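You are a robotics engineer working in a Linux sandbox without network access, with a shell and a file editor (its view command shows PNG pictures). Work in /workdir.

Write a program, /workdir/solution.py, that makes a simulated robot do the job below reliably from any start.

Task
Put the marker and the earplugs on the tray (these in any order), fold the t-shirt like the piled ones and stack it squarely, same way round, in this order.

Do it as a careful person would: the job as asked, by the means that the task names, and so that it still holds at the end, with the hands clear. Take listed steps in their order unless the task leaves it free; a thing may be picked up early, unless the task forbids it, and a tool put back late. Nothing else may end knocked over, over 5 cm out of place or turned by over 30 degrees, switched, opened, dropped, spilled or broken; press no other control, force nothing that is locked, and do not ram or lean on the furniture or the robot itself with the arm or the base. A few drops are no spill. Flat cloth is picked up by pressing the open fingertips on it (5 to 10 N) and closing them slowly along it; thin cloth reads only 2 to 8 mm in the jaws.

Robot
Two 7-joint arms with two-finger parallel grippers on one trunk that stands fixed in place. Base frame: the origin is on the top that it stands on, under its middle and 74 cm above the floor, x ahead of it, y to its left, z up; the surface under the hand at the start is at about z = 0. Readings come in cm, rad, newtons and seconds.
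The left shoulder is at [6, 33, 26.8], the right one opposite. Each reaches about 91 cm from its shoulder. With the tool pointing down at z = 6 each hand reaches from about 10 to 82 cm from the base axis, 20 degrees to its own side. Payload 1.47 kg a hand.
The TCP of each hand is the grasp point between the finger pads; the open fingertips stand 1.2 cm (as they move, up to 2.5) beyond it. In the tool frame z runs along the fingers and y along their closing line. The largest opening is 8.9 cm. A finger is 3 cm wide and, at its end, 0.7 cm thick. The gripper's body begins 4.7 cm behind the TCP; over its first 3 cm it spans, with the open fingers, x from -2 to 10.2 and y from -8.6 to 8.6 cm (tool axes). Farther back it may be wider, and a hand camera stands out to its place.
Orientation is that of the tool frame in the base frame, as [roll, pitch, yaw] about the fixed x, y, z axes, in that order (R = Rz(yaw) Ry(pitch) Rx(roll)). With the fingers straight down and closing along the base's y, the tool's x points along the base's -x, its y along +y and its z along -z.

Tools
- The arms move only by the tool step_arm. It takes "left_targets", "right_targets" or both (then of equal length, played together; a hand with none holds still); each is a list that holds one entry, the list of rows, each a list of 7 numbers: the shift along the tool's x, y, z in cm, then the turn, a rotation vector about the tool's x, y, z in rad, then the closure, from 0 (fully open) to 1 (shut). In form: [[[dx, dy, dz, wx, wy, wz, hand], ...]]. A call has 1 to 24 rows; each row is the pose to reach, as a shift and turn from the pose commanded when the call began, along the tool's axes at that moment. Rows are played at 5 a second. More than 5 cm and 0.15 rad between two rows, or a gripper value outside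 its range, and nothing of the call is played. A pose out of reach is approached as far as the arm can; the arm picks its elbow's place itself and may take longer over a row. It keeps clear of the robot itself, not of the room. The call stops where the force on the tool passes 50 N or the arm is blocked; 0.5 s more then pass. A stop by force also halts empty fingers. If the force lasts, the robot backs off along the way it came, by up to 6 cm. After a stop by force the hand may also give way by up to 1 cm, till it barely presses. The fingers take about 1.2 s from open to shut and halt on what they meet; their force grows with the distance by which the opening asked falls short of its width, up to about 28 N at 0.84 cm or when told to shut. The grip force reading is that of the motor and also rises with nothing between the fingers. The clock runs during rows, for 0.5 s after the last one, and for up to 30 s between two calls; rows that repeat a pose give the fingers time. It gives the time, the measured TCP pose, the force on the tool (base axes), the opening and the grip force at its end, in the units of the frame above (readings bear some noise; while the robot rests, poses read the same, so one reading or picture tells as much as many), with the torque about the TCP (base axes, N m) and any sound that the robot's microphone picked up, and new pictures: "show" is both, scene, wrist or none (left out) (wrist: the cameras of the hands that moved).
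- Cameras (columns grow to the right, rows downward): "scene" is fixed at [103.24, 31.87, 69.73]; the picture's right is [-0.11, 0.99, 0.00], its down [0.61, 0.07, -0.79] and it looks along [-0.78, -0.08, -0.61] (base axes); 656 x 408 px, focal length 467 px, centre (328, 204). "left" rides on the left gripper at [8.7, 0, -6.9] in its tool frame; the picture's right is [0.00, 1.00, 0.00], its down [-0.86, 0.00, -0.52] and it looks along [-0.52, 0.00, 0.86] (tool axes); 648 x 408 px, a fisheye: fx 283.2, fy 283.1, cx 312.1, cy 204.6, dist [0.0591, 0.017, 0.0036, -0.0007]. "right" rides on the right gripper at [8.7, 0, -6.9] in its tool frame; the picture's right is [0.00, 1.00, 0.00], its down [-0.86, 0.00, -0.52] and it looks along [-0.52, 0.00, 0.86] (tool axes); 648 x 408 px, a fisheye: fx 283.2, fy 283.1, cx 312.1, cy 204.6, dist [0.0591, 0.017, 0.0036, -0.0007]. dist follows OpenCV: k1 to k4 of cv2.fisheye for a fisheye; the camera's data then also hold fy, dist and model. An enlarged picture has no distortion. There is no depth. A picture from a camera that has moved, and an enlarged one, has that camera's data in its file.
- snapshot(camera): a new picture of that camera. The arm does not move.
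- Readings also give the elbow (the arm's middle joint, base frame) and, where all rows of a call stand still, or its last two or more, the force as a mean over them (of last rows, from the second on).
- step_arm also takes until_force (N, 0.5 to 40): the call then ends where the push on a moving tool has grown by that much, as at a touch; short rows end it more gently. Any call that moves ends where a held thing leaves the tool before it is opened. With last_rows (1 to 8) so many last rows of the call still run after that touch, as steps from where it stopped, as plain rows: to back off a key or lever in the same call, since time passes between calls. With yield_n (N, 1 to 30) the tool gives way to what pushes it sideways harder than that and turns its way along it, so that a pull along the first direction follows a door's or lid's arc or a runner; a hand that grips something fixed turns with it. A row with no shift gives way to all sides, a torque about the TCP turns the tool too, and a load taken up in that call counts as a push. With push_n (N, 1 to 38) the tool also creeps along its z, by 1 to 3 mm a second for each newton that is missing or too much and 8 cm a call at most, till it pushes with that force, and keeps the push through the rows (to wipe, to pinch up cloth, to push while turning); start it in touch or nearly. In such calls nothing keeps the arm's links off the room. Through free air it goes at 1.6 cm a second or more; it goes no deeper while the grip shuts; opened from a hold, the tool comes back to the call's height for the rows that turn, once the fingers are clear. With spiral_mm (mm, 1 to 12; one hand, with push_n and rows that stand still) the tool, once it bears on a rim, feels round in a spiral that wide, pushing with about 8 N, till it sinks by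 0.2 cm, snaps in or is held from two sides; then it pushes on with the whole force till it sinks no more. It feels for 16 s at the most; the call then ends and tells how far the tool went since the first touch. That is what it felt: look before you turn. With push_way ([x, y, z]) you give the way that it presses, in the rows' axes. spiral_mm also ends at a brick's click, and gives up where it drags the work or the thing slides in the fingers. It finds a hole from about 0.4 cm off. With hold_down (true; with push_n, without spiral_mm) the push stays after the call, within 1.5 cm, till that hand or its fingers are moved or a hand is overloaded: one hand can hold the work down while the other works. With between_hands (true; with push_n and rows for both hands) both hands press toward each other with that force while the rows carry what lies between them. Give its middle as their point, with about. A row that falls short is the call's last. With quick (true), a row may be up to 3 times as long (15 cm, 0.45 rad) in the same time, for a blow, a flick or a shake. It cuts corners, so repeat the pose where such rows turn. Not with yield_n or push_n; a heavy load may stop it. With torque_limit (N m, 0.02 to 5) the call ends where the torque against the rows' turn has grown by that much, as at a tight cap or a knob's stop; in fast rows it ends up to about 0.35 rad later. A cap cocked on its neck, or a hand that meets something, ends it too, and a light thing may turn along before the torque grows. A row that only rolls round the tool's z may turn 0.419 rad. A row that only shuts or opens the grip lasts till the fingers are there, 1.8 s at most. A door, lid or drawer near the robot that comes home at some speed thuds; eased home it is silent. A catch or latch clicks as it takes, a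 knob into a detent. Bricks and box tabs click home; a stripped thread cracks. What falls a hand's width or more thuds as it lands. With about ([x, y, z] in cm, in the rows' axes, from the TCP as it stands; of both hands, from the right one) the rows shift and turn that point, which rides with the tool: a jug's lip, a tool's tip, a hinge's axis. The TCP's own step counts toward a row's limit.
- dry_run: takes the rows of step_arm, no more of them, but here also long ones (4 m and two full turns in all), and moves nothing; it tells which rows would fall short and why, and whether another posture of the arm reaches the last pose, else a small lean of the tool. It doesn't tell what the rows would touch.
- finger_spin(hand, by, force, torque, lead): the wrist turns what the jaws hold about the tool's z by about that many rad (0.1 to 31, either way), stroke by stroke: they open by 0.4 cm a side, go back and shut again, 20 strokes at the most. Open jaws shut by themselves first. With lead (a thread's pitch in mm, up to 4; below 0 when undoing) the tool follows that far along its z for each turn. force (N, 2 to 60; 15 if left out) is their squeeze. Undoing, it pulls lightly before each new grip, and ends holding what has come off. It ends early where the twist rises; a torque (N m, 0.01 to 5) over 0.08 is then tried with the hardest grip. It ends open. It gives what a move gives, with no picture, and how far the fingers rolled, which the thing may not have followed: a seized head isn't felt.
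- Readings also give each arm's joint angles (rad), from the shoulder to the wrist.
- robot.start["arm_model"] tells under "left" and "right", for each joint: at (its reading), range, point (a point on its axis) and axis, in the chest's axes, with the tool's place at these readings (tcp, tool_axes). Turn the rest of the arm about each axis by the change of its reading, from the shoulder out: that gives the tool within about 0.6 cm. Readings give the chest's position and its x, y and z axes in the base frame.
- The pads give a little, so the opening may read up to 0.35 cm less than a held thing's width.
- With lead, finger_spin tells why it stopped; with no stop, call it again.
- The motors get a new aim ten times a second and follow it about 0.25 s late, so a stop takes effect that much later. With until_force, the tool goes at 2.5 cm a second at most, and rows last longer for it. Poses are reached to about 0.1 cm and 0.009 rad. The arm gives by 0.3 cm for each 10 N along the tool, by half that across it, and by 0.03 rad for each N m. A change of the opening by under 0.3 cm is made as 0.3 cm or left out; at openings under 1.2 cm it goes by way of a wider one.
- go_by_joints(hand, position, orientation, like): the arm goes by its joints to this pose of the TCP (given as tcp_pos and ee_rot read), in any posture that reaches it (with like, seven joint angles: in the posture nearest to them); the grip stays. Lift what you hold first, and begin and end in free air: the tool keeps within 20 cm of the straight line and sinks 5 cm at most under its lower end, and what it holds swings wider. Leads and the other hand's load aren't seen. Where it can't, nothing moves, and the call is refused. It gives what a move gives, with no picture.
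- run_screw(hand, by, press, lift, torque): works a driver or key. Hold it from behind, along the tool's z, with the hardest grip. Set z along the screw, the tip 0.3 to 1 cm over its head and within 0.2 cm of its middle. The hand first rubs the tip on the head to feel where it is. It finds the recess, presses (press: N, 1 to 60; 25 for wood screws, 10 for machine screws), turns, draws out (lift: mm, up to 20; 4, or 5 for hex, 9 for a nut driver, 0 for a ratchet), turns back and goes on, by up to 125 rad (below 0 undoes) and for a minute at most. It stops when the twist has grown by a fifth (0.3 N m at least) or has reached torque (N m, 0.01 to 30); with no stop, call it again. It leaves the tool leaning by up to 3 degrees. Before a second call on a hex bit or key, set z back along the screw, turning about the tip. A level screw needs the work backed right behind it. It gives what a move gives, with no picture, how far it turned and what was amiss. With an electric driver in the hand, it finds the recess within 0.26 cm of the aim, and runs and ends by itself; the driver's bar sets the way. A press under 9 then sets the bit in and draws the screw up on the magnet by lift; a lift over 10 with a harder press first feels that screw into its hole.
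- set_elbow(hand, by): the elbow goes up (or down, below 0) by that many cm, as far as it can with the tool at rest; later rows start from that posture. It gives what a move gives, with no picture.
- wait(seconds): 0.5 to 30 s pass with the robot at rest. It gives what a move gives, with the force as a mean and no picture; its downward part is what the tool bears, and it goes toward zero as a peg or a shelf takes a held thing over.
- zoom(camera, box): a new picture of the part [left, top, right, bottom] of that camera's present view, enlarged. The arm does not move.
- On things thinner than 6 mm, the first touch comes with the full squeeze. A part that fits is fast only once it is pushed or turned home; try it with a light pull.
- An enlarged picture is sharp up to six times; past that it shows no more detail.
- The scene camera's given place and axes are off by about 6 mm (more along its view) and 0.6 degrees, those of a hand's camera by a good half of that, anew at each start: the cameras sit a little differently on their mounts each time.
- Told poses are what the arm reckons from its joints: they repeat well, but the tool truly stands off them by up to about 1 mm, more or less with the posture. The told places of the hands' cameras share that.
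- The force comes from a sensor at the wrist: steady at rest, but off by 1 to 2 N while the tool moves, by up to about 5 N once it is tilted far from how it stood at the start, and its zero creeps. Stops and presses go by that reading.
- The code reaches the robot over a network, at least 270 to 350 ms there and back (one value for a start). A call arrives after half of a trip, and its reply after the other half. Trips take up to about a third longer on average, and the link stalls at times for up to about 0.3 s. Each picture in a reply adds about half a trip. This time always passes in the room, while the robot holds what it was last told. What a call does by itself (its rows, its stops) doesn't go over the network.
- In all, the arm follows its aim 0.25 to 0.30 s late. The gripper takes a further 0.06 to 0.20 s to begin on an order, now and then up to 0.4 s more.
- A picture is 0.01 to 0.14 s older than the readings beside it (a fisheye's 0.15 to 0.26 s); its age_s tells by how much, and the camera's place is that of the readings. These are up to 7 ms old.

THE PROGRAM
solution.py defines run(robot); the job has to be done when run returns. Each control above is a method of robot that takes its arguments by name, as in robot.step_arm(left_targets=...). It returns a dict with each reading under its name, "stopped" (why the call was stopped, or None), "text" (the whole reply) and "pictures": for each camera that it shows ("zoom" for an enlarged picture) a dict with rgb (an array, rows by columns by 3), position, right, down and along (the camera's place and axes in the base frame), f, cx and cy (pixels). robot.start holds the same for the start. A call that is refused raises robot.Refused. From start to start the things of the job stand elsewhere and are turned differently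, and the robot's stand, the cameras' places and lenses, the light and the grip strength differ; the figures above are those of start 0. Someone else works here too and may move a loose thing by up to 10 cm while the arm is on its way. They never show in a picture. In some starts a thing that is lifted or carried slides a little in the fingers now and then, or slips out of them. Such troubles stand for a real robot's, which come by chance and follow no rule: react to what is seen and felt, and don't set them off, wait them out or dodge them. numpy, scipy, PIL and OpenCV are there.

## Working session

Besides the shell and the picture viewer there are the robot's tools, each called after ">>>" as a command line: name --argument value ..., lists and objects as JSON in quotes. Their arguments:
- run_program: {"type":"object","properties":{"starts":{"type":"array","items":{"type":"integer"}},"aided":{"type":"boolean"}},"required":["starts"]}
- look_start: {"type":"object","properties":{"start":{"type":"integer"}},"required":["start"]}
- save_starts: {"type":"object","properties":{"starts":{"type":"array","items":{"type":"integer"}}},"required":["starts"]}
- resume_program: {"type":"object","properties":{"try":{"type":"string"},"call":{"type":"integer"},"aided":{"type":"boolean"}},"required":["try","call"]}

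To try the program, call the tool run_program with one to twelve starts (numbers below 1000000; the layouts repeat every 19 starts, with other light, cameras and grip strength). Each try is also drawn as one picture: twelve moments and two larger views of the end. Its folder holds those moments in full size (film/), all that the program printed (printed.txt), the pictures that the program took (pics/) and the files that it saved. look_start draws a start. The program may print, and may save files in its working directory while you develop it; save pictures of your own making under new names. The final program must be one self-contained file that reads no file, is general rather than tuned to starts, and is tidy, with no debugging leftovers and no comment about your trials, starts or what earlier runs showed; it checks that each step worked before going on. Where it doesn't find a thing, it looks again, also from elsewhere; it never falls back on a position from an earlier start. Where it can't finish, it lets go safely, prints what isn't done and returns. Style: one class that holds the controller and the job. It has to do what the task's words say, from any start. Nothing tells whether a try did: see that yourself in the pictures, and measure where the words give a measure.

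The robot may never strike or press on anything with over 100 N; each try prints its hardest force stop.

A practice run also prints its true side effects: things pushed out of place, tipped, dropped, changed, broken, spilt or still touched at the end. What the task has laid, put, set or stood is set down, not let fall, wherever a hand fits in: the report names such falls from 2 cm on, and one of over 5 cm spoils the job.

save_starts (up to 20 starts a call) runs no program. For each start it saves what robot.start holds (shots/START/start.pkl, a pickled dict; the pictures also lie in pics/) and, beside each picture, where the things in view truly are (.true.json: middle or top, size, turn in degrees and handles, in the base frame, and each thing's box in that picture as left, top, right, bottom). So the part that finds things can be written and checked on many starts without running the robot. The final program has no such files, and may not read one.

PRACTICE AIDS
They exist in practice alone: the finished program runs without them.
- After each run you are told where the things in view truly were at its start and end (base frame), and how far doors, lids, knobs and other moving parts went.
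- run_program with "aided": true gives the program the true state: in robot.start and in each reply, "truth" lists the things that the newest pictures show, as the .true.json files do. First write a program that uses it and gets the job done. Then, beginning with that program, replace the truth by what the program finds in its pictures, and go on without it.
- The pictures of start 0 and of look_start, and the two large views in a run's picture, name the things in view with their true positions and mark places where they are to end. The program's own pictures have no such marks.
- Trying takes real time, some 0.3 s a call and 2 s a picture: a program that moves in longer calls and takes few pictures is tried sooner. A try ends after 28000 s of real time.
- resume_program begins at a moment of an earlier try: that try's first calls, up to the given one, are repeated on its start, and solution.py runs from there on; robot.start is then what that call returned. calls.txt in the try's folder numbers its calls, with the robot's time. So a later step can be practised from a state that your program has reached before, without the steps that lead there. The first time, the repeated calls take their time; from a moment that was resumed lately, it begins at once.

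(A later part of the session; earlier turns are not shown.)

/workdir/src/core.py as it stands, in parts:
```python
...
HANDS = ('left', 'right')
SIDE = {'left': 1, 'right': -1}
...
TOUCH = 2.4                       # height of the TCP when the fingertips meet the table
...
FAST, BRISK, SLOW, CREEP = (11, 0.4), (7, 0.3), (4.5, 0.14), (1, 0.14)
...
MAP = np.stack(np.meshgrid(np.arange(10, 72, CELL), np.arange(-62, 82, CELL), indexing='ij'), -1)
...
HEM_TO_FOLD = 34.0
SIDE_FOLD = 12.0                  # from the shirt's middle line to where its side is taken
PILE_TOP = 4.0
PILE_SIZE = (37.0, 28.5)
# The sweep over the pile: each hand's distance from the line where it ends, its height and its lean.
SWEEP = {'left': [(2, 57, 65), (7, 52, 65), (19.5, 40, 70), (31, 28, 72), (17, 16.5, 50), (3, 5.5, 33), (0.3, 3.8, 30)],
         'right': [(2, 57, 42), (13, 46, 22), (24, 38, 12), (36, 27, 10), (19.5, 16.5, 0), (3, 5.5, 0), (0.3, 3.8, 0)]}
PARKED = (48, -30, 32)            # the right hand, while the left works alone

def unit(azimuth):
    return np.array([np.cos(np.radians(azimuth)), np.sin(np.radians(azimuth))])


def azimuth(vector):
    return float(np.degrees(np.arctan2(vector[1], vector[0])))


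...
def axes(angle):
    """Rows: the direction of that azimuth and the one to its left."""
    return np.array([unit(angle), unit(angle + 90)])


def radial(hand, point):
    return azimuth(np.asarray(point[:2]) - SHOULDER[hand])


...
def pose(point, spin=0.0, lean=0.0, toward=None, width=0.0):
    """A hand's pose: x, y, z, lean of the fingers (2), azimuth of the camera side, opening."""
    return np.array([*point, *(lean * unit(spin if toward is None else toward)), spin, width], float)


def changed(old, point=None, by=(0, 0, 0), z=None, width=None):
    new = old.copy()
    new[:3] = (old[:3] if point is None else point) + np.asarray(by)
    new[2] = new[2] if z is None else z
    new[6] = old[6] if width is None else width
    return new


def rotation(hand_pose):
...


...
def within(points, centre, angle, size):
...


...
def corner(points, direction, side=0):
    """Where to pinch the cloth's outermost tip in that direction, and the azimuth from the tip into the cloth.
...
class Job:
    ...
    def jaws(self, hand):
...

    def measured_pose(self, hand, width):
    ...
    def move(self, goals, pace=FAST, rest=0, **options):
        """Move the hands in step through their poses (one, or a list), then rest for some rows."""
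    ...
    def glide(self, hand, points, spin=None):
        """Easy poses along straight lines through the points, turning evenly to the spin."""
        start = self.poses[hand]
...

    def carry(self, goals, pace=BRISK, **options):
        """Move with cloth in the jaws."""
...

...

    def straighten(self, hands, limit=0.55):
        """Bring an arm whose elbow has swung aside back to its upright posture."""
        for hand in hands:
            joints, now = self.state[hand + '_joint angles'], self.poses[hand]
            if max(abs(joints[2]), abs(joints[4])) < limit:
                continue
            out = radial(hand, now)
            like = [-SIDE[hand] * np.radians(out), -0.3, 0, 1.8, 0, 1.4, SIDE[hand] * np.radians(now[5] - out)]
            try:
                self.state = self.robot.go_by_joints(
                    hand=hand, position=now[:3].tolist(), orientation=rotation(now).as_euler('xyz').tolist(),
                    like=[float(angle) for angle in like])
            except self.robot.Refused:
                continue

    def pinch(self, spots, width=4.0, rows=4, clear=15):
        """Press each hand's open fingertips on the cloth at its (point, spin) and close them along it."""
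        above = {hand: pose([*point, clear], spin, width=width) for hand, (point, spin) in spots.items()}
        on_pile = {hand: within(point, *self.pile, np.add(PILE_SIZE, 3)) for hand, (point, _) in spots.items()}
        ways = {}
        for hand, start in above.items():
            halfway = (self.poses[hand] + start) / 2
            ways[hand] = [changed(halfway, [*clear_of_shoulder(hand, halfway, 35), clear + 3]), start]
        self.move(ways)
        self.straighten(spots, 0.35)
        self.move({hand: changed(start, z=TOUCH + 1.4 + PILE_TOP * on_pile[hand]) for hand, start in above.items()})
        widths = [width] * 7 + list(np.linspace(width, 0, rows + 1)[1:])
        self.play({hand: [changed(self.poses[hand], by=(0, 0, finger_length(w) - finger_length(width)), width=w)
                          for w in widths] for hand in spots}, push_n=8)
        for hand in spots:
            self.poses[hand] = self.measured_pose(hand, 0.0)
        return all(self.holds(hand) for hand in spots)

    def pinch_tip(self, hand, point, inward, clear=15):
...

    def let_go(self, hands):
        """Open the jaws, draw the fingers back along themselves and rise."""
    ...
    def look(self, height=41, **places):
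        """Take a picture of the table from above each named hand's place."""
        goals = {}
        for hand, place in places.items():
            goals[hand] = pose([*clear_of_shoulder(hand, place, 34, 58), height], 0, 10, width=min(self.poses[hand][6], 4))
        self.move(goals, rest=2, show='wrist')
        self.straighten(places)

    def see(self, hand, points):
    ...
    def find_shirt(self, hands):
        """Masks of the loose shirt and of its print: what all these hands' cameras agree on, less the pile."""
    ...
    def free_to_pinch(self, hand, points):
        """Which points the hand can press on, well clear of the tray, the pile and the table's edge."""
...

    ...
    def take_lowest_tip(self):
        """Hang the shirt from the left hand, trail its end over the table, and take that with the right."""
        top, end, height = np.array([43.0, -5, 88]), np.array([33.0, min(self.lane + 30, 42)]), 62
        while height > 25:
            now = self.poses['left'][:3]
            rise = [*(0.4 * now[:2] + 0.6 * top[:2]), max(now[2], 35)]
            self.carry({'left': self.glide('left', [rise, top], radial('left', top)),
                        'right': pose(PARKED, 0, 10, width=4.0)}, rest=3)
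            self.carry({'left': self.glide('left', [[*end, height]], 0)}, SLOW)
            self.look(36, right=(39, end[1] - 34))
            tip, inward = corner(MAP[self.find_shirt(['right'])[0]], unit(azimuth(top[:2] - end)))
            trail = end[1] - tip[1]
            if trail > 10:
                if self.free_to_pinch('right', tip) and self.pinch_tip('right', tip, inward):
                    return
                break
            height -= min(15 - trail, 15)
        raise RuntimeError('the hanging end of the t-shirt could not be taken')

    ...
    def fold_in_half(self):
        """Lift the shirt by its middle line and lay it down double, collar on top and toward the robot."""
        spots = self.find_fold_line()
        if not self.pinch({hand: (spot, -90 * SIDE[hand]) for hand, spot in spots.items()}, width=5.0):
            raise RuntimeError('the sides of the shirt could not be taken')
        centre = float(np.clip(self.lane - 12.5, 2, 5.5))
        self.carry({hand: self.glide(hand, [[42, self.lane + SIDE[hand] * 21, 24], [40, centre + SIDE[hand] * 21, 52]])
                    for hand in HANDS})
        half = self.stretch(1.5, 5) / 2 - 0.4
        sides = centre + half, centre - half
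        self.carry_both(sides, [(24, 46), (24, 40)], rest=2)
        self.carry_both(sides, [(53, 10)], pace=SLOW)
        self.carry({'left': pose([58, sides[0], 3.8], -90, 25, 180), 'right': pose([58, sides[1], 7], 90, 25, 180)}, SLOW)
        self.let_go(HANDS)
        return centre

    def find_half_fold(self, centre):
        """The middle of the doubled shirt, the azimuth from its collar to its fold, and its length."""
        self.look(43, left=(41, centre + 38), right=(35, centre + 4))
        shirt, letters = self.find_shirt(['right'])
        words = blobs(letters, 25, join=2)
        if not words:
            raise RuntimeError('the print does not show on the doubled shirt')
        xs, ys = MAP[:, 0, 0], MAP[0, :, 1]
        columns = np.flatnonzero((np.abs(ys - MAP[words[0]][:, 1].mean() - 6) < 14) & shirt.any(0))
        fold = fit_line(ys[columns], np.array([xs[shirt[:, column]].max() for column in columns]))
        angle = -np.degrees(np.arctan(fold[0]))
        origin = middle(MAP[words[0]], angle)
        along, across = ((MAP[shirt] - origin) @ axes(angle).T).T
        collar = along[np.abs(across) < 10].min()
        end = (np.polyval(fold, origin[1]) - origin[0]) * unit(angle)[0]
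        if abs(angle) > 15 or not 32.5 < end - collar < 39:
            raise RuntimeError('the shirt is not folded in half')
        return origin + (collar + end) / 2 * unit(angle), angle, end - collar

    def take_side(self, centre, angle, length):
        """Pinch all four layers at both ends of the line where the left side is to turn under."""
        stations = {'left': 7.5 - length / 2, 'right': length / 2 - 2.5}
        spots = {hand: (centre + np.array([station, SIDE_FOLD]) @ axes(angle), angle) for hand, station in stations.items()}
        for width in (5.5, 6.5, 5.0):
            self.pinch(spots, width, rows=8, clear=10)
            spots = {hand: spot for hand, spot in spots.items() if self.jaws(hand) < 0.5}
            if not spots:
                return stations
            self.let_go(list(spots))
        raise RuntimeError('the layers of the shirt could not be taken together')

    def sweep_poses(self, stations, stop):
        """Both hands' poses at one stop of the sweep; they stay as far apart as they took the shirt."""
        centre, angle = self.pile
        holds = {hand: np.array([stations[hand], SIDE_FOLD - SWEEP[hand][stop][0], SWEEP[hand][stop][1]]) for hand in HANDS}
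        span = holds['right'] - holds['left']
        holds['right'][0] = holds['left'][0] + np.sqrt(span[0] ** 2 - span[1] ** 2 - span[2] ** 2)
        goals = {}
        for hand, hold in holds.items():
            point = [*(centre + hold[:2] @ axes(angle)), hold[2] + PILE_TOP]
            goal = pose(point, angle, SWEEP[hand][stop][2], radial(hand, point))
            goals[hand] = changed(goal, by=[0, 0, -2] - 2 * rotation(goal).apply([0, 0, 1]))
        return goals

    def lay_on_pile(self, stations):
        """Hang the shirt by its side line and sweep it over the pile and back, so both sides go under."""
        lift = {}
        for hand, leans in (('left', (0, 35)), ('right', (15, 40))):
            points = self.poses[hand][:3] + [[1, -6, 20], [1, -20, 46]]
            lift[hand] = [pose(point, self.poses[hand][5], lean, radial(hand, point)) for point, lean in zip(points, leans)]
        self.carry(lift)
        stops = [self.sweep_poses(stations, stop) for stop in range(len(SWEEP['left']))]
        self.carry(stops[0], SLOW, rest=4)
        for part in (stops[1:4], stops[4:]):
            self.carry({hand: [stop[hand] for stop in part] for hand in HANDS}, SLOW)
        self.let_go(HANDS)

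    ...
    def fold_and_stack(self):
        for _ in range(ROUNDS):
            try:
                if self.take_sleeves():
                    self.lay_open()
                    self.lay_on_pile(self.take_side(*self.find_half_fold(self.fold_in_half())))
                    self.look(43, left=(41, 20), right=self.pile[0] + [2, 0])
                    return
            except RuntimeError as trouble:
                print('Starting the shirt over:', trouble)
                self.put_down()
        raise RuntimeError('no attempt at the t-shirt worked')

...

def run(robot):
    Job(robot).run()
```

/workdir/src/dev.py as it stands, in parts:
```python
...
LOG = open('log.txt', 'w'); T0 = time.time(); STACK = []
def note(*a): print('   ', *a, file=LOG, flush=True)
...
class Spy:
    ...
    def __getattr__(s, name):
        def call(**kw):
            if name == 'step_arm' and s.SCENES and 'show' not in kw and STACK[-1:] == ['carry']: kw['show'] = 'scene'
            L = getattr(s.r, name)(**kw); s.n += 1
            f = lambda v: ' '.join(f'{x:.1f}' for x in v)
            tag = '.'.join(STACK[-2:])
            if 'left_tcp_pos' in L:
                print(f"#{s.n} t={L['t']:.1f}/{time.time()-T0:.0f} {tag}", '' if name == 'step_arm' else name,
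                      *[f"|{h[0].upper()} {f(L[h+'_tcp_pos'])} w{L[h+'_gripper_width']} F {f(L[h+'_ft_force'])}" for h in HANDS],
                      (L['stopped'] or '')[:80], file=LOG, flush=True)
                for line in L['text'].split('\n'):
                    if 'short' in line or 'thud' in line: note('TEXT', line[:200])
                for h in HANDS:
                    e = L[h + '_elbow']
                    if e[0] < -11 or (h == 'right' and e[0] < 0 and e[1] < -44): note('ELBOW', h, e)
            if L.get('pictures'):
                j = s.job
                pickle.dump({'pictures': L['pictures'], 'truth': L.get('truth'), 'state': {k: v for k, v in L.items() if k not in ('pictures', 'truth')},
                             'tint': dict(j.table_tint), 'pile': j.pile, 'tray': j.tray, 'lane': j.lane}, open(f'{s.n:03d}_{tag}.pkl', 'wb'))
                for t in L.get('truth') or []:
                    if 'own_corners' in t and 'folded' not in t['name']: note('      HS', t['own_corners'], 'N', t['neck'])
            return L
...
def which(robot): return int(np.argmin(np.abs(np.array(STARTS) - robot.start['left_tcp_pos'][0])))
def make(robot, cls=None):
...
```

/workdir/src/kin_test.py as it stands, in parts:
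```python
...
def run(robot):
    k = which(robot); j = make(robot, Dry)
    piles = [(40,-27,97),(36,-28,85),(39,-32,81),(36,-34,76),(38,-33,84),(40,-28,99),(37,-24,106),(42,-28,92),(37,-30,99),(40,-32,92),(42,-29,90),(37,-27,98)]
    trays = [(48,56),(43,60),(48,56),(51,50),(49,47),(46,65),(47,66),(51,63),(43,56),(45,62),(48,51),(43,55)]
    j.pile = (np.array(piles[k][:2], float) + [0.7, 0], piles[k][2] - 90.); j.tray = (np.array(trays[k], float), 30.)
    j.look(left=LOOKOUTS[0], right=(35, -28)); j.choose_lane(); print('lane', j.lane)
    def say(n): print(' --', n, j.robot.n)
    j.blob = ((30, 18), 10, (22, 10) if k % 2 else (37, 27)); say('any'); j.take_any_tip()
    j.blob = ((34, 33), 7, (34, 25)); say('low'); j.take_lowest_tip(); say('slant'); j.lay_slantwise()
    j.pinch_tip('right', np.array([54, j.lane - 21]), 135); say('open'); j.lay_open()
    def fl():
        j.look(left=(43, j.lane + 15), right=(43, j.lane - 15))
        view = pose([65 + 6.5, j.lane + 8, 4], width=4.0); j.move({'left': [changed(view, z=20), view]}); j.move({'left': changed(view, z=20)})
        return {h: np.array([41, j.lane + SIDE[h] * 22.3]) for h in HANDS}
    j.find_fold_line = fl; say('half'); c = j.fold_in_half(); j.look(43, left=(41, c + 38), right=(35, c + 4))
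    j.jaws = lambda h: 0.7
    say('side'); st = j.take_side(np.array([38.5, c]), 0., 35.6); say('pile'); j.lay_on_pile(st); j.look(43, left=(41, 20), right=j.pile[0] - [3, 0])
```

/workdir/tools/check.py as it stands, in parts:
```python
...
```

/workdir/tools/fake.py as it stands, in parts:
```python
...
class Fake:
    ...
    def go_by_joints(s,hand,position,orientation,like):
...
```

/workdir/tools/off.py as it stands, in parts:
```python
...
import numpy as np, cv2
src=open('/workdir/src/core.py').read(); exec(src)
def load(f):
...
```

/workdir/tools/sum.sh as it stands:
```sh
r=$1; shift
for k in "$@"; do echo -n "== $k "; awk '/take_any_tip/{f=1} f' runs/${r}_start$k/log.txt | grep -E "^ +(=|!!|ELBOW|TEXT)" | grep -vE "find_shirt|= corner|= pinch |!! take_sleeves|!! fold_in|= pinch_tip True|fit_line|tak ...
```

View /workdir/view/b.png

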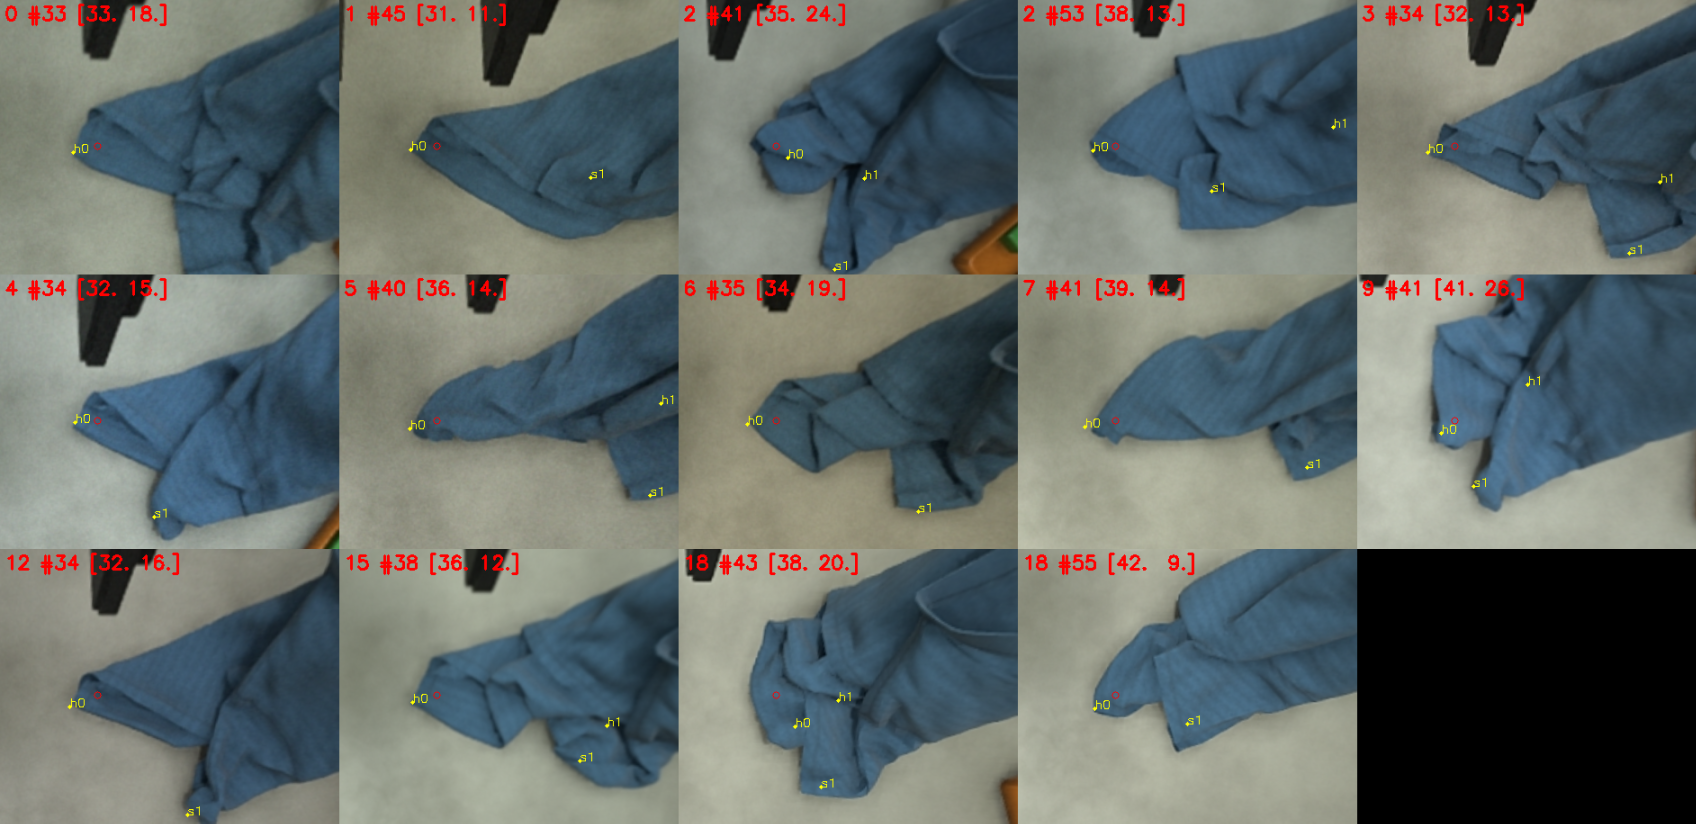

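View /workdir/view/a.png

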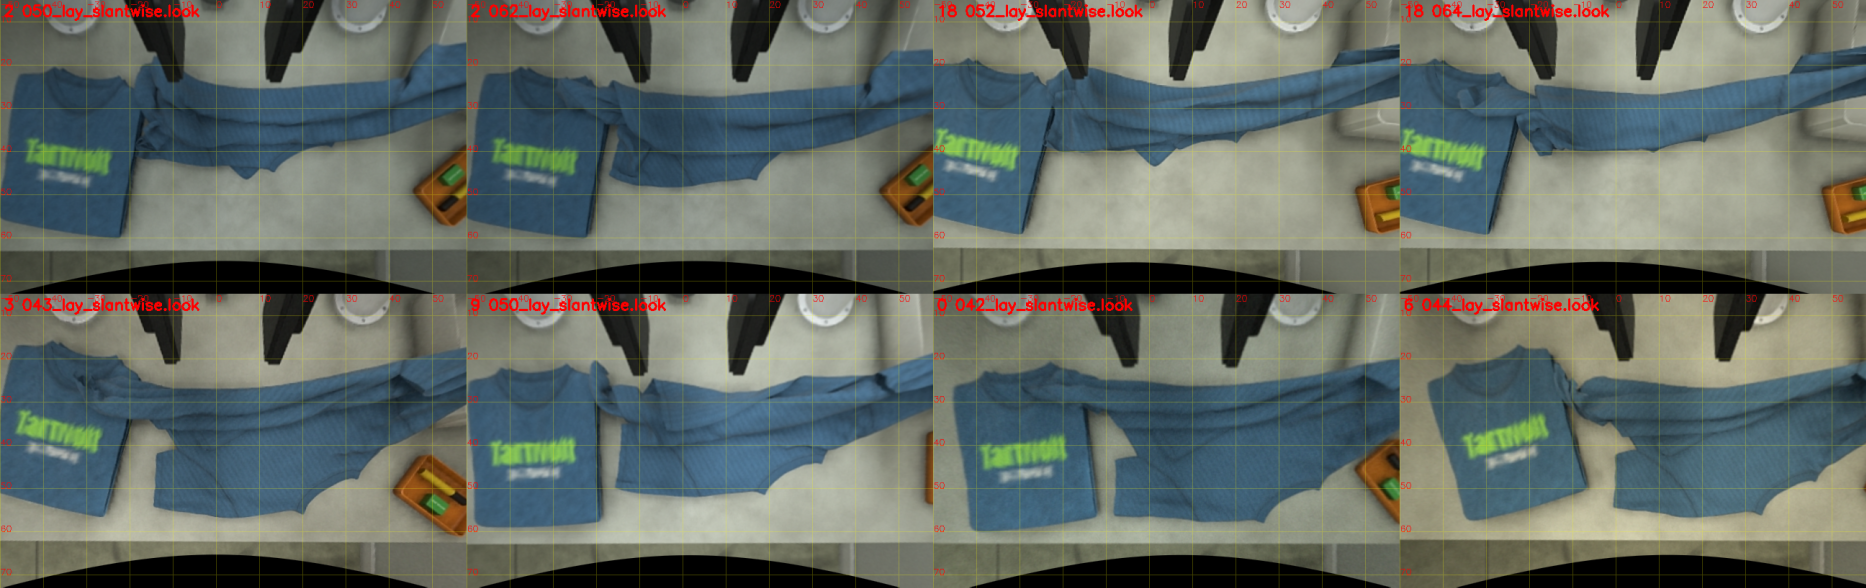

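```bash
cd /workdir && for k in 0 1 2 9 18; do echo "== $k"; grep -A1 -E "take_lowest_tip.carry|spread.carry|lay_slantwise.carry|pinch_tip.pinch .*F .* [5-9]\.. \|" runs/013_start$k/log.txt | grep -v "^--" | cut -c1-135 | sed 's/  */ /g; s/t=[0-9./]* //' | head -$([ $k -le 1 ] && echo 10 || echo 24); done; python3 tools/show.py a 5 0.58 013:0,2,18:take_lowest_tip.carry,spread.carry:scene
```

```text
== 0
#30 pinch_tip.pinch |L 21.1 9.9 2.7 w0.31 F -0.6 -0.3 7.3 |R 48.0 -29.9 32.0 w4.0 F 0.5 -0.1 0.0 
 = pinch True
#31 take_lowest_tip.carry |L 42.8 -5.3 87.5 w0.29 F -0.1 -0.2 -1.3 |R 48.1 -30.0 32.0 w4.0 F 0.2 -0.3 0.0 
 HS [[49.0, -1.6, 10.3], [46.7, -17.0, 34.0], [44.8, -7.1, 90.2], [49.6, -19.5, 19.9]] N [37.4, -7.9, 52.5]
#32 take_lowest_tip.carry |L 33.1 42.0 61.9 w0.29 F -0.4 -0.1 -1.1 |R 48.1 -30.0 32.0 w4.0 F 0.5 -0.4 -0.1 
 HS [[33.9, 15.4, 0.2], [37.7, 35.1, 6.1], [36.2, 42.6, 60.1], [50.0, 31.8, 0.8]] N [32.0, 34.1, 22.8]
#37 spread.carry |L 52.1 40.8 60.0 w0.29 F -0.3 -0.2 -0.7 |R 51.9 -19.8 59.6 w0.36 F 1.5 0.2 -0.9 
 HS [[51.1, -19.3, 56.0], [63.3, -4.6, 33.4], [55.6, 41.4, 58.7], [57.4, -6.5, 8.7]] N [59.9, 28.1, 22.5]
#39 lay_slantwise.carry |L 33.9 45.5 28.0 w0.29 F -0.6 -1.1 -0.3 |R 34.0 -26.8 28.0 w0.36 F -0.1 1.2 -1.2 
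 HS [[31.0, -26.9, 25.8], [44.4, 1.4, 1.5], [35.7, 46.0, 25.0], [55.9, -6.6, 0.1]] N [48.7, 28.6, 0.3]
== 1
#42 pinch_tip.pinch |L 38.4 25.2 2.8 w0.36 F -2.6 -0.4 9.8 |R 48.0 -30.0 32.0 w4.0 F -0.7 0.2 0.3 
 = pinch True
#43 take_lowest_tip.carry |L 42.6 -5.1 87.7 w0.36 F 0.2 -0.4 -1.9 |R 48.0 -30.0 32.0 w4.0 F -0.5 0.5 -0.1 
 HS [[45.7, 0.4, 8.7], [49.9, -10.2, 33.0], [44.6, -7.2, 89.2], [52.9, -8.4, 18.5]] N [39.4, -12.8, 51.4]
#44 take_lowest_tip.carry |L 33.0 42.0 62.0 w0.32 F -0.4 -0.2 -0.9 |R 48.0 -30.0 32.0 w4.0 F -0.6 0.3 0.3 
 HS [[32.0, 7.5, 0.2], [34.1, 41.2, 4.8], [35.1, 42.3, 59.9], [35.4, 29.7, 0.1]] N [40.8, 38.4, 22.0]
#49 spread.carry |L 52.0 40.7 60.1 w0.32 F -0.4 -0.8 -0.4 |R 51.6 -22.9 59.8 w0.4 F -0.3 0.9 -0.8 
 HS [[49.3, -22.6, 56.5], [57.6, -3.2, 26.9], [54.5, 40.9, 58.6], [53.4, -7.9, 10.3]] N [56.9, 26.9, 22.3]
#51 lay_slantwise.carry |L 34.2 43.7 27.9 w0.36 F -0.3 -1.1 -0.7 |R 34.1 -28.1 28.0 w0.4 F -0.4 1.2 -0.3 
 HS [[30.2, -28.2, 27.2], [43.6, -1.6, 1.4], [35.2, 43.5, 25.2], [56.0, -7.7, 0.1]] N [48.4, 27.3, 0.3]
== 2
#38 pinch_tip.pinch |L 21.3 8.4 2.8 w0.36 F 0.4 -0.8 7.7 |R 48.0 -30.0 32.0 w4.0 F -0.3 0.3 0.4 
 = pinch True
#39 take_lowest_tip.carry |L 43.4 -4.9 87.5 w0.32 F -0.3 0.3 -1.6 |R 48.0 -30.0 32.0 w4.0 F 0.0 0.4 0.0 
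 HS [[48.9, 2.0, 10.6], [44.3, -8.3, 33.4], [44.2, -5.9, 90.0], [45.8, -8.3, 20.3]] N [35.4, -4.8, 55.0]
#40 take_lowest_tip.carry |L 33.0 41.6 62.0 w0.32 F -0.4 0.1 -1.2 |R 48.0 -30.0 32.0 w4.0 F -0.1 0.3 0.2 
 HS [[36.5, 25.4, 0.3], [39.0, 34.8, 5.7], [35.6, 41.7, 61.0], [50.3, 31.2, 1.7]] N [29.7, 32.2, 24.7]
#45 spread.carry |L 52.0 34.8 60.0 w0.28 F -0.1 -0.6 -0.4 |R 52.0 -23.1 59.8 w0.48 F 0.3 1.4 -0.3 
 HS [[55.1, -23.4, 56.3], [60.2, -4.2, 19.6], [54.9, 34.6, 58.7], [58.4, -23.5, 29.2]] N [58.4, 9.3, 29.3]
#47 lay_slantwise.carry |L 34.1 40.4 28.0 w0.28 F 0.2 -0.8 -0.3 |R 34.0 -20.7 28.1 w0.48 F 0.2 1.3 -0.3 
 HS [[34.4, -21.3, 23.5], [45.7, 1.9, 1.1], [35.5, 40.1, 25.2], [43.0, -20.7, 4.4]] N [38.6, 14.0, 0.2]
#48 lay_slantwise.carry |L 34.1 40.4 28.0 w0.28 F 0.1 -0.3 -0.2 |R 28.0 -10.7 16.2 w0.48 F 0.1 0.2 0.2 
 HS [[28.8, -11.4, 11.7], [45.9, 7.1, 1.1], [35.5, 40.2, 25.2], [41.3, -16.5, 1.1]] N [39.5, 19.4, 0.2]
#51 take_lowest_tip.carry |L 43.2 -5.1 88.0 w0.28 F 0.0 0.1 -1.5 |R 48.0 -30.1 32.2 w4.0 F 0.1 0.3 0.3 
 HS [[42.0, -13.9, 9.0], [41.5, -2.8, 31.7], [46.2, -7.1, 87.9], [47.5, -5.2, 16.7]] N [38.7, -4.8, 49.9]
#52 take_lowest_tip.carry |L 33.1 41.4 62.0 w0.28 F -0.1 0.2 -0.8 |R 48.0 -30.1 32.2 w4.0 F 0.3 0.2 0.3 
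 HS [[38.3, 10.7, 0.4], [35.6, 40.8, 3.6], [35.8, 41.6, 58.4], [43.4, 25.4, 0.1]] N [31.8, 44.8, 19.9]
#57 spread.carry |L 52.1 36.9 60.0 w0.28 F -0.3 -0.5 -0.7 |R 52.2 -25.9 59.5 w0.36 F 0.1 0.7 -0.1 
 HS [[50.9, -25.8, 57.1], [55.1, -8.1, 24.1], [55.4, 36.2, 57.3], [57.7, -20.8, 29.1]] N [55.0, 12.6, 27.0]
#59 lay_slantwise.carry |L 34.2 40.5 28.0 w0.28 F 0.1 -1.0 -0.4 |R 34.0 -31.1 28.1 w0.36 F -0.1 1.1 -0.2 
 HS [[31.4, -31.1, 27.2], [41.3, -4.7, 0.2], [35.2, 40.1, 24.2], [46.6, -18.3, 1.3]] N [39.2, 16.8, 0.2]
#60 lay_slantwise.carry |L 34.2 40.5 28.0 w0.28 F 0.0 -0.2 -0.3 |R 27.9 -21.1 16.1 w0.36 F 0.0 0.3 0.3 
 HS [[25.4, -21.2, 15.2], [41.3, 0.6, 0.2], [35.2, 40.6, 24.2], [46.0, -14.4, 0.2]] N [40.2, 22.2, 0.2]
== 9
#38 pinch_tip.pinch |L 21.6 8.6 3.0 w0.8 F 1.1 -0.6 8.0 |R 48.0 -29.9 32.1 w3.97 F 0.2 0.2 -0.2 
 = pinch True
#39 take_lowest_tip.carry |L 43.6 -5.6 87.3 w0.32 F 1.7 1.5 -3.3 |R 48.0 -30.0 32.0 w3.97 F 0.0 0.0 0.3 
 HS [[52.3, -4.4, 10.3], [50.5, -15.2, 33.8], [44.7, -6.7, 89.6], [54.0, -15.7, 20.8]] N [38.6, -11.0, 53.5]
#40 take_lowest_tip.carry |L 33.1 40.4 62.0 w0.32 F -0.3 -0.1 -0.9 |R 48.0 -30.0 32.0 w3.97 F 0.2 0.1 -0.1 
 HS [[42.6, 24.6, 0.5], [36.6, 35.2, 5.8], [35.7, 40.5, 60.7], [49.1, 28.6, 2.0]] N [26.9, 33.9, 24.4]
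#45 spread.carry |L 52.0 33.7 60.0 w0.32 F 0.1 -0.6 -0.6 |R 52.4 -24.1 59.6 w0.48 F 0.5 0.4 -0.6 
 HS [[51.2, -23.9, 56.0], [59.2, -12.7, 49.0], [54.8, 33.6, 59.3], [55.8, -22.1, 36.2]] N [48.5, 2.3, 42.6]
#47 lay_slantwise.carry |L 34.1 39.5 28.0 w0.32 F 0.2 -0.4 -0.8 |R 34.1 -25.5 28.1 w0.48 F -0.5 1.2 -0.5 
 HS [[30.8, -25.7, 26.3], [40.1, -10.0, 16.2], [35.6, 39.3, 25.6], [53.0, -14.7, 0.1]] N [42.6, 21.3, 0.4]
#48 lay_slantwise.carry |L 34.1 39.5 28.0 w0.32 F 0.0 0.1 -0.6 |R 28.1 -15.5 16.1 w0.48 F -0.1 0.1 -0.5 
 HS [[25.0, -15.7, 14.1], [37.5, -3.4, 4.4], [35.6, 39.3, 25.6], [49.5, -12.8, 0.1]] N [45.8, 24.7, 0.2]
#54 spread.carry |L 52.1 40.5 66.0 w0.27 F 0.1 -0.8 -0.5 |R 51.9 -19.6 65.5 w0.32 F 0.8 0.5 -0.2 
 HS [[52.7, -12.7, 8.3], [49.4, 33.3, 9.9], [55.0, 40.5, 65.9], [54.3, -19.1, 64.1]] N [61.5, 9.8, 46.8]
== 18
#40 pinch_tip.pinch |L 38.6 19.8 2.8 w0.29 F -0.2 1.0 7.0 |R 48.0 -30.0 32.0 w3.96 F -0.3 0.1 0.2 
 = pinch True
#41 take_lowest_tip.carry |L 43.3 -5.0 87.6 w0.29 F -0.7 -3.3 2.2 |R 48.0 -30.0 32.0 w3.96 F -0.5 0.1 0.0 
 HS [[34.3, -1.4, 10.7], [51.9, -2.8, 33.4], [45.2, -6.7, 89.6], [52.3, 0.2, 19.0]] N [46.4, -14.8, 51.5]
#42 take_lowest_tip.carry |L 33.1 35.8 61.9 w0.29 F -0.6 0.1 0.1 |R 48.0 -30.0 32.0 w3.96 F -0.2 0.3 0.0 
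 HS [[41.6, 22.4, 0.4], [38.4, 27.6, 5.8], [35.6, 35.9, 59.7], [49.1, 25.6, 0.8]] N [30.2, 28.1, 22.4]
#47 spread.carry |L 52.2 28.7 59.9 w0.29 F -0.6 -1.5 0.9 |R 51.7 -28.5 60.3 w0.48 F 0.1 1.2 -1.5 
 HS [[50.8, -31.5, 51.3], [51.7, -21.8, 54.8], [55.1, 28.6, 58.3], [57.9, -35.1, 42.4]] N [57.4, -6.8, 51.7]
#49 lay_slantwise.carry |L 34.0 35.0 27.9 w0.29 F -0.1 -0.8 -0.9 |R 34.1 -25.9 27.9 w0.48 F -0.1 0.7 -0.5 
 HS [[31.8, -30.1, 17.8], [44.5, -5.5, 1.1], [35.0, 35.0, 24.8], [36.3, -27.4, 5.0]] N [36.0, 5.7, 0.7]
#50 lay_slantwise.carry |L 34.0 35.0 27.9 w0.29 F -0.1 -0.2 -0.9 |R 28.2 -15.8 15.9 w0.48 F 0.2 0.1 -0.5 
 HS [[26.6, -21.1, 6.4], [43.2, 1.2, 1.1], [35.0, 35.0, 24.8], [37.6, -22.2, 3.0]] N [37.2, 12.6, 0.2]
#53 take_lowest_tip.carry |L 43.0 -5.0 87.9 w0.29 F -0.9 -3.2 2.1 |R 48.1 -30.1 32.0 w3.96 F -0.1 0.0 0.2 
 HS [[51.9, -8.0, 9.3], [44.1, 1.5, 32.4], [45.1, -6.9, 89.9], [55.1, -2.2, 18.5]] N [40.8, 1.2, 52.0]
#54 take_lowest_tip.carry |L 32.9 36.1 61.9 w0.29 F -0.5 0.1 0.1 |R 48.1 -30.1 32.1 w3.96 F -0.2 0.0 0.0 
 HS [[44.1, 6.1, 1.1], [30.2, 42.8, 3.8], [35.5, 36.3, 59.6], [46.0, 17.5, 0.1]] N [32.7, 41.3, 21.1]
#59 spread.carry |L 52.0 31.4 60.0 w0.29 F -0.7 -1.2 1.6 |R 52.1 -31.2 59.8 w0.35 F -0.4 0.6 -1.3 
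 HS [[50.1, -31.1, 56.6], [58.6, -12.0, 23.0], [55.1, 31.5, 58.2], [59.7, -29.8, 37.7]] N [57.1, 5.9, 29.7]
#61 lay_slantwise.carry |L 34.0 35.0 28.1 w0.29 F 0.1 -1.2 -1.0 |R 34.2 -37.1 28.0 w0.4 F -0.1 1.1 -0.7 
 HS [[30.6, -37.0, 27.1], [37.8, -10.5, 0.6], [35.0, 35.0, 24.8], [39.1, -25.1, 4.0]] N [37.3, 7.4, 0.2]
#62 lay_slantwise.carry |L 34.0 35.0 28.1 w0.29 F 0.0 -0.1 -0.9 |R 28.2 -27.1 16.0 w0.35 F -0.1 0.3 -0.1 
 HS [[24.5, -27.1, 15.4], [36.3, -4.7, 0.4], [35.1, 35.0, 24.9], [39.1, -18.5, 2.2]] N [38.0, 13.1, 0.2]
```

View /workdir/view/a.png

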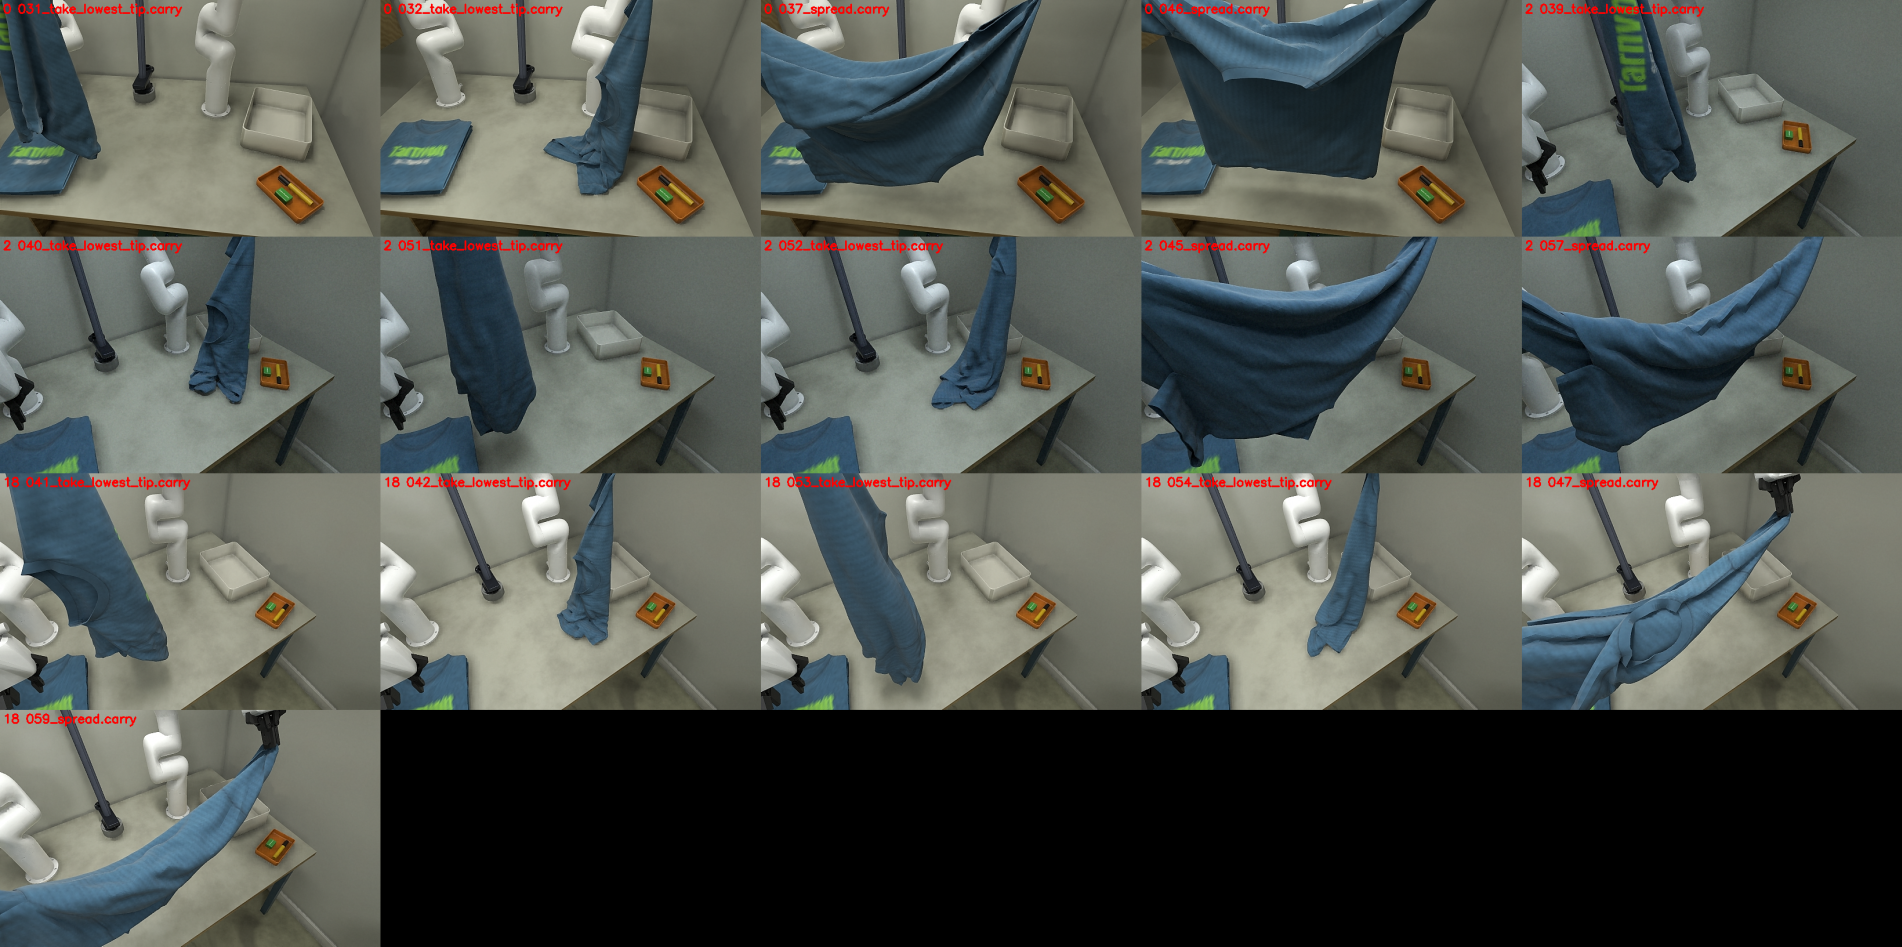

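```bash
cd /workdir && python3 - <<'EOF'
s=open('src/core.py').read()
old=s[s.index("    def straighten("):s.index("        self.move({hand: changed(start, z=TOUCH + 1.4")]
new='''    def go_upright(self, hand, goal):
        """Take a free hand to that pose with its elbow straight above the arm, well away from the walls."""
        out = radial(hand, goal)
        like = [-SIDE[hand] * np.radians(out), -0.3, 0, 1.8, 0, 1.4, SIDE[hand] * np.radians(goal[5] - out)]
        try:
            self.state = self.robot.go_by_joints(
                hand=hand, position=goal[:3].tolist(), orientation=rotation(goal).as_euler('xyz').tolist(),
                like=[float(angle) for angle in like])
            self.poses[hand] = changed(goal, width=self.poses[hand][6])
            self.poses[hand] = self.measured_pose(hand, self.poses[hand][6])
        except self.robot.Refused:
            pass
        self.move({hand: goal})

    def pinch(self, spots, width=4.0, rows=4, clear=15):
        """Press each hand's open fingertips on the cloth at its (point, spin) and close them along it."""
        above = {hand: pose([*point, clear], spin, width=width) for hand, (point, spin) in spots.items()}
        on_pile = {hand: within(point, *self.pile, np.add(PILE_SIZE, 3)) for hand, (point, _) in spots.items()}
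        for hand, start in above.items():
            self.go_upright(hand, start)
'''
s=s.replace(old,new)
s=s.replace("""        self.straighten(places)
""","""        for hand, goal in goals.items():
            if np.abs(self.state[hand + '_joint angles'])[[2, 4]].max() > 0.55:
                self.go_upright(hand, goal)
""")
old=s[s.index("        top, end, height ="):s.index("        raise RuntimeError('the hanging end")]
new='''        top, end = np.array([43.0, -5, 88]), np.array([33.0, min(self.lane + 30, 42)])
        for height, least_trail in ((62, 20), (62, 20), (56, 16), (46, 12), (34, 10)):
            now = self.poses['left'][:3]
            rise = [*(0.4 * now[:2] + 0.6 * top[:2]), max(now[2], 35)]
            self.carry({'left': self.glide('left', [rise, top], radial('left', top)),
                        'right': pose(PARKED, 0, 10, width=4.0)}, rest=12)
            self.carry({'left': self.glide('left', [[*end, height]], 0)}, SLOW)
            self.look(36, right=(39, end[1] - 34))
            tip, inward = corner(MAP[self.find_shirt(['right'])[0]], unit(azimuth(top[:2] - end)))
            if end[1] - tip[1] > least_trail and self.free_to_pinch('right', tip) and self.pinch_tip('right', tip, inward):
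                return
'''
s=s.replace(old,new)
s=s.replace("[(24, 46), (24, 40)]","[(23, 46), (23, 40)]").replace("[(53, 10)]","[(51.5, 10)]").replace("pose([58, sides[0], 3.8]","pose([56.5, sides[0], 3.8]").replace("pose([58, sides[1], 7]","pose([56.5, sides[1], 7]")
s=s.replace("right=(35, centre + 4))\n        shirt, letters","right=(36, centre + 4))\n        shirt, letters")
old=s[s.index("        stations = {'left': 7.5"):s.index("    def sweep_poses(")]
new='''        stations = {'left': 5.5 - length / 2, 'right': length / 2 - 2.5}
        hands = HANDS
        for width in (5.5, 6.5, 5.0):
            self.pinch({hand: (centre + np.array([stations[hand], SIDE_FOLD]) @ axes(angle), angle) for hand in hands},
                       width, rows=8, clear=10)
            hands = [hand for hand in hands if self.jaws(hand) < 0.5]
            if not hands:
                return stations
            self.let_go(hands)
            for hand in hands:
                stations[hand] += 1.5 * SIDE[hand]
        raise RuntimeError('the layers of the shirt could not be taken together')

'''
s=s.replace(old,new)
s=s.replace("SIDE_FOLD = 12.0 ","SIDE_FOLD = 13.1 ")
s=s.replace("SIDE_FOLD - SWEEP[hand][stop][0]","SWEEP_END - SWEEP[hand][stop][0]")
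old=s[s.index("SWEEP = {"):s.index("PARKED =")]
new='''SWEEP_END = 12.0
SWEEP = {'left': [(2, 57, 48), (13, 46, 66), (21, 38, 70), (31, 28, 72), (17, 16.5, 50), (3, 5.5, 33), (0.3, 3.8, 30)],
         'right': [(2, 57, 42), (15, 46, 22), (26, 38, 12), (39, 27, 10), (21, 16.5, 0), (3, 5.5, 0), (0.3, 3.8, 0)]}
'''
s=s.replace(old,new)
s=s.replace("self.carry(stops[0], SLOW, rest=4)","self.carry(stops[0], SLOW, rest=12)")
s=s.replace("self.look(43, left=(41, 20), right=self.pile[0] + [2, 0])","self.look(48, left=(41, 20), right=self.pile[0])")
s=s.replace("(('left', (0, 35)), ('right', (15, 40)))","(('left', (0, 28)), ('right', (15, 40)))")
open('src/core.py','w').write(s)
d=open('src/dev.py').read()
d=d.replace("""                      (L['stopped'] or '')[:80], file=LOG, flush=True)
""","""                      (L['stopped'] or '')[:80], file=LOG, flush=True)
                if 'lay_on_pile' in STACK: note('      EL', L['left_elbow'], L['right_elbow'], np.round(L['left_joint angles'], 2).tolist())
""")
open('src/dev.py','w').write(d)
open('src/var.py','w').write('''
def run(robot):
    k = which(robot); v = 'ABCD'[[0, 1, 2, 3, 4, 5, 6, 7, 9, 12, 15, 18].index(k) % 4]; note('= variant', v)
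    L, R = SWEEP['left'], SWEEP['right']
    if v == 'B': L[3] = (30, 30, 72); L[2] = (22, 38, 70); R[3] = (36, 30, 10); R[4] = (19.5, 17.5, 0); L[4] = (16.5, 17.5, 50)
    if v == 'C': R[3] = (40, 23, 10); L[3] = (32, 26, 72); R[4] = (21.5, 14.5, 0); L[4] = (17.5, 15.5, 50)
    if v == 'D': R[4] = (24, 25, 5); L[4] = (21, 25, 58)
    try: make(robot, Once).run()
    except Halt: pass
''')
k=open('src/kin_test.py').read()
k=k.replace("(34, 25))","(34, 15))").replace("((34, 33), 7,","((34, 23), 7,").replace("[38.5, c]","[40, c]")
open('src/kin_test.py','w').write(k)
EOF
sed -i "s/grep -vE \"find_shirt/grep -vE \"= stretch|find_shirt/" tools/sum.sh
cat src/core.py src/dev.py src/kin_test.py > solution.py && python3 tools/check.py 0 3 6 9 2>&1 | grep -v "^ --" | head -60; cat src/core.py src/dev.py src/var.py > solution.py
```

```text
start 0
lane 16.300000000000708
  !! call 63 {'arms': (0.26, 3)}
  time 139.0 calls 64
start 3
lane 8.900000000000603
  !! call 60 {'arms': (0.51, 11)}
  !! call 61 {'arms': (1.42, 1)}
  time 139.2 calls 64
start 6
lane 21.30000000000078
Traceback (most recent call last):
  File "/workdir/tools/check.py", line 8, in <module>
    os.chdir('/tmp/w'); g={}; exec(src,g); print('start',k); g['run'](r); print('  time',round(r.t,1),'calls',r.n)
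                                                             ~~~~~~~~^^^
  File "<string>", line 869, in run
  File "<string>", line 817, in inner
  File "<string>", line 685, in take_side
  File "<string>", line 817, in inner
  File "<string>", line 323, in pinch
  File "<string>", line 817, in inner
  File "<string>", line 309, in go_upright
  File "<string>", line 792, in call
  File "/workdir/tools/fake.py", line 67, in go_by_joints
    s.j[hand],e=s.arm[hand].ik(np.array(like),*s.cmd[hand],it=100); s.t+=3; assert e<0.3
                                                                                   ^^^^^
AssertionError
```

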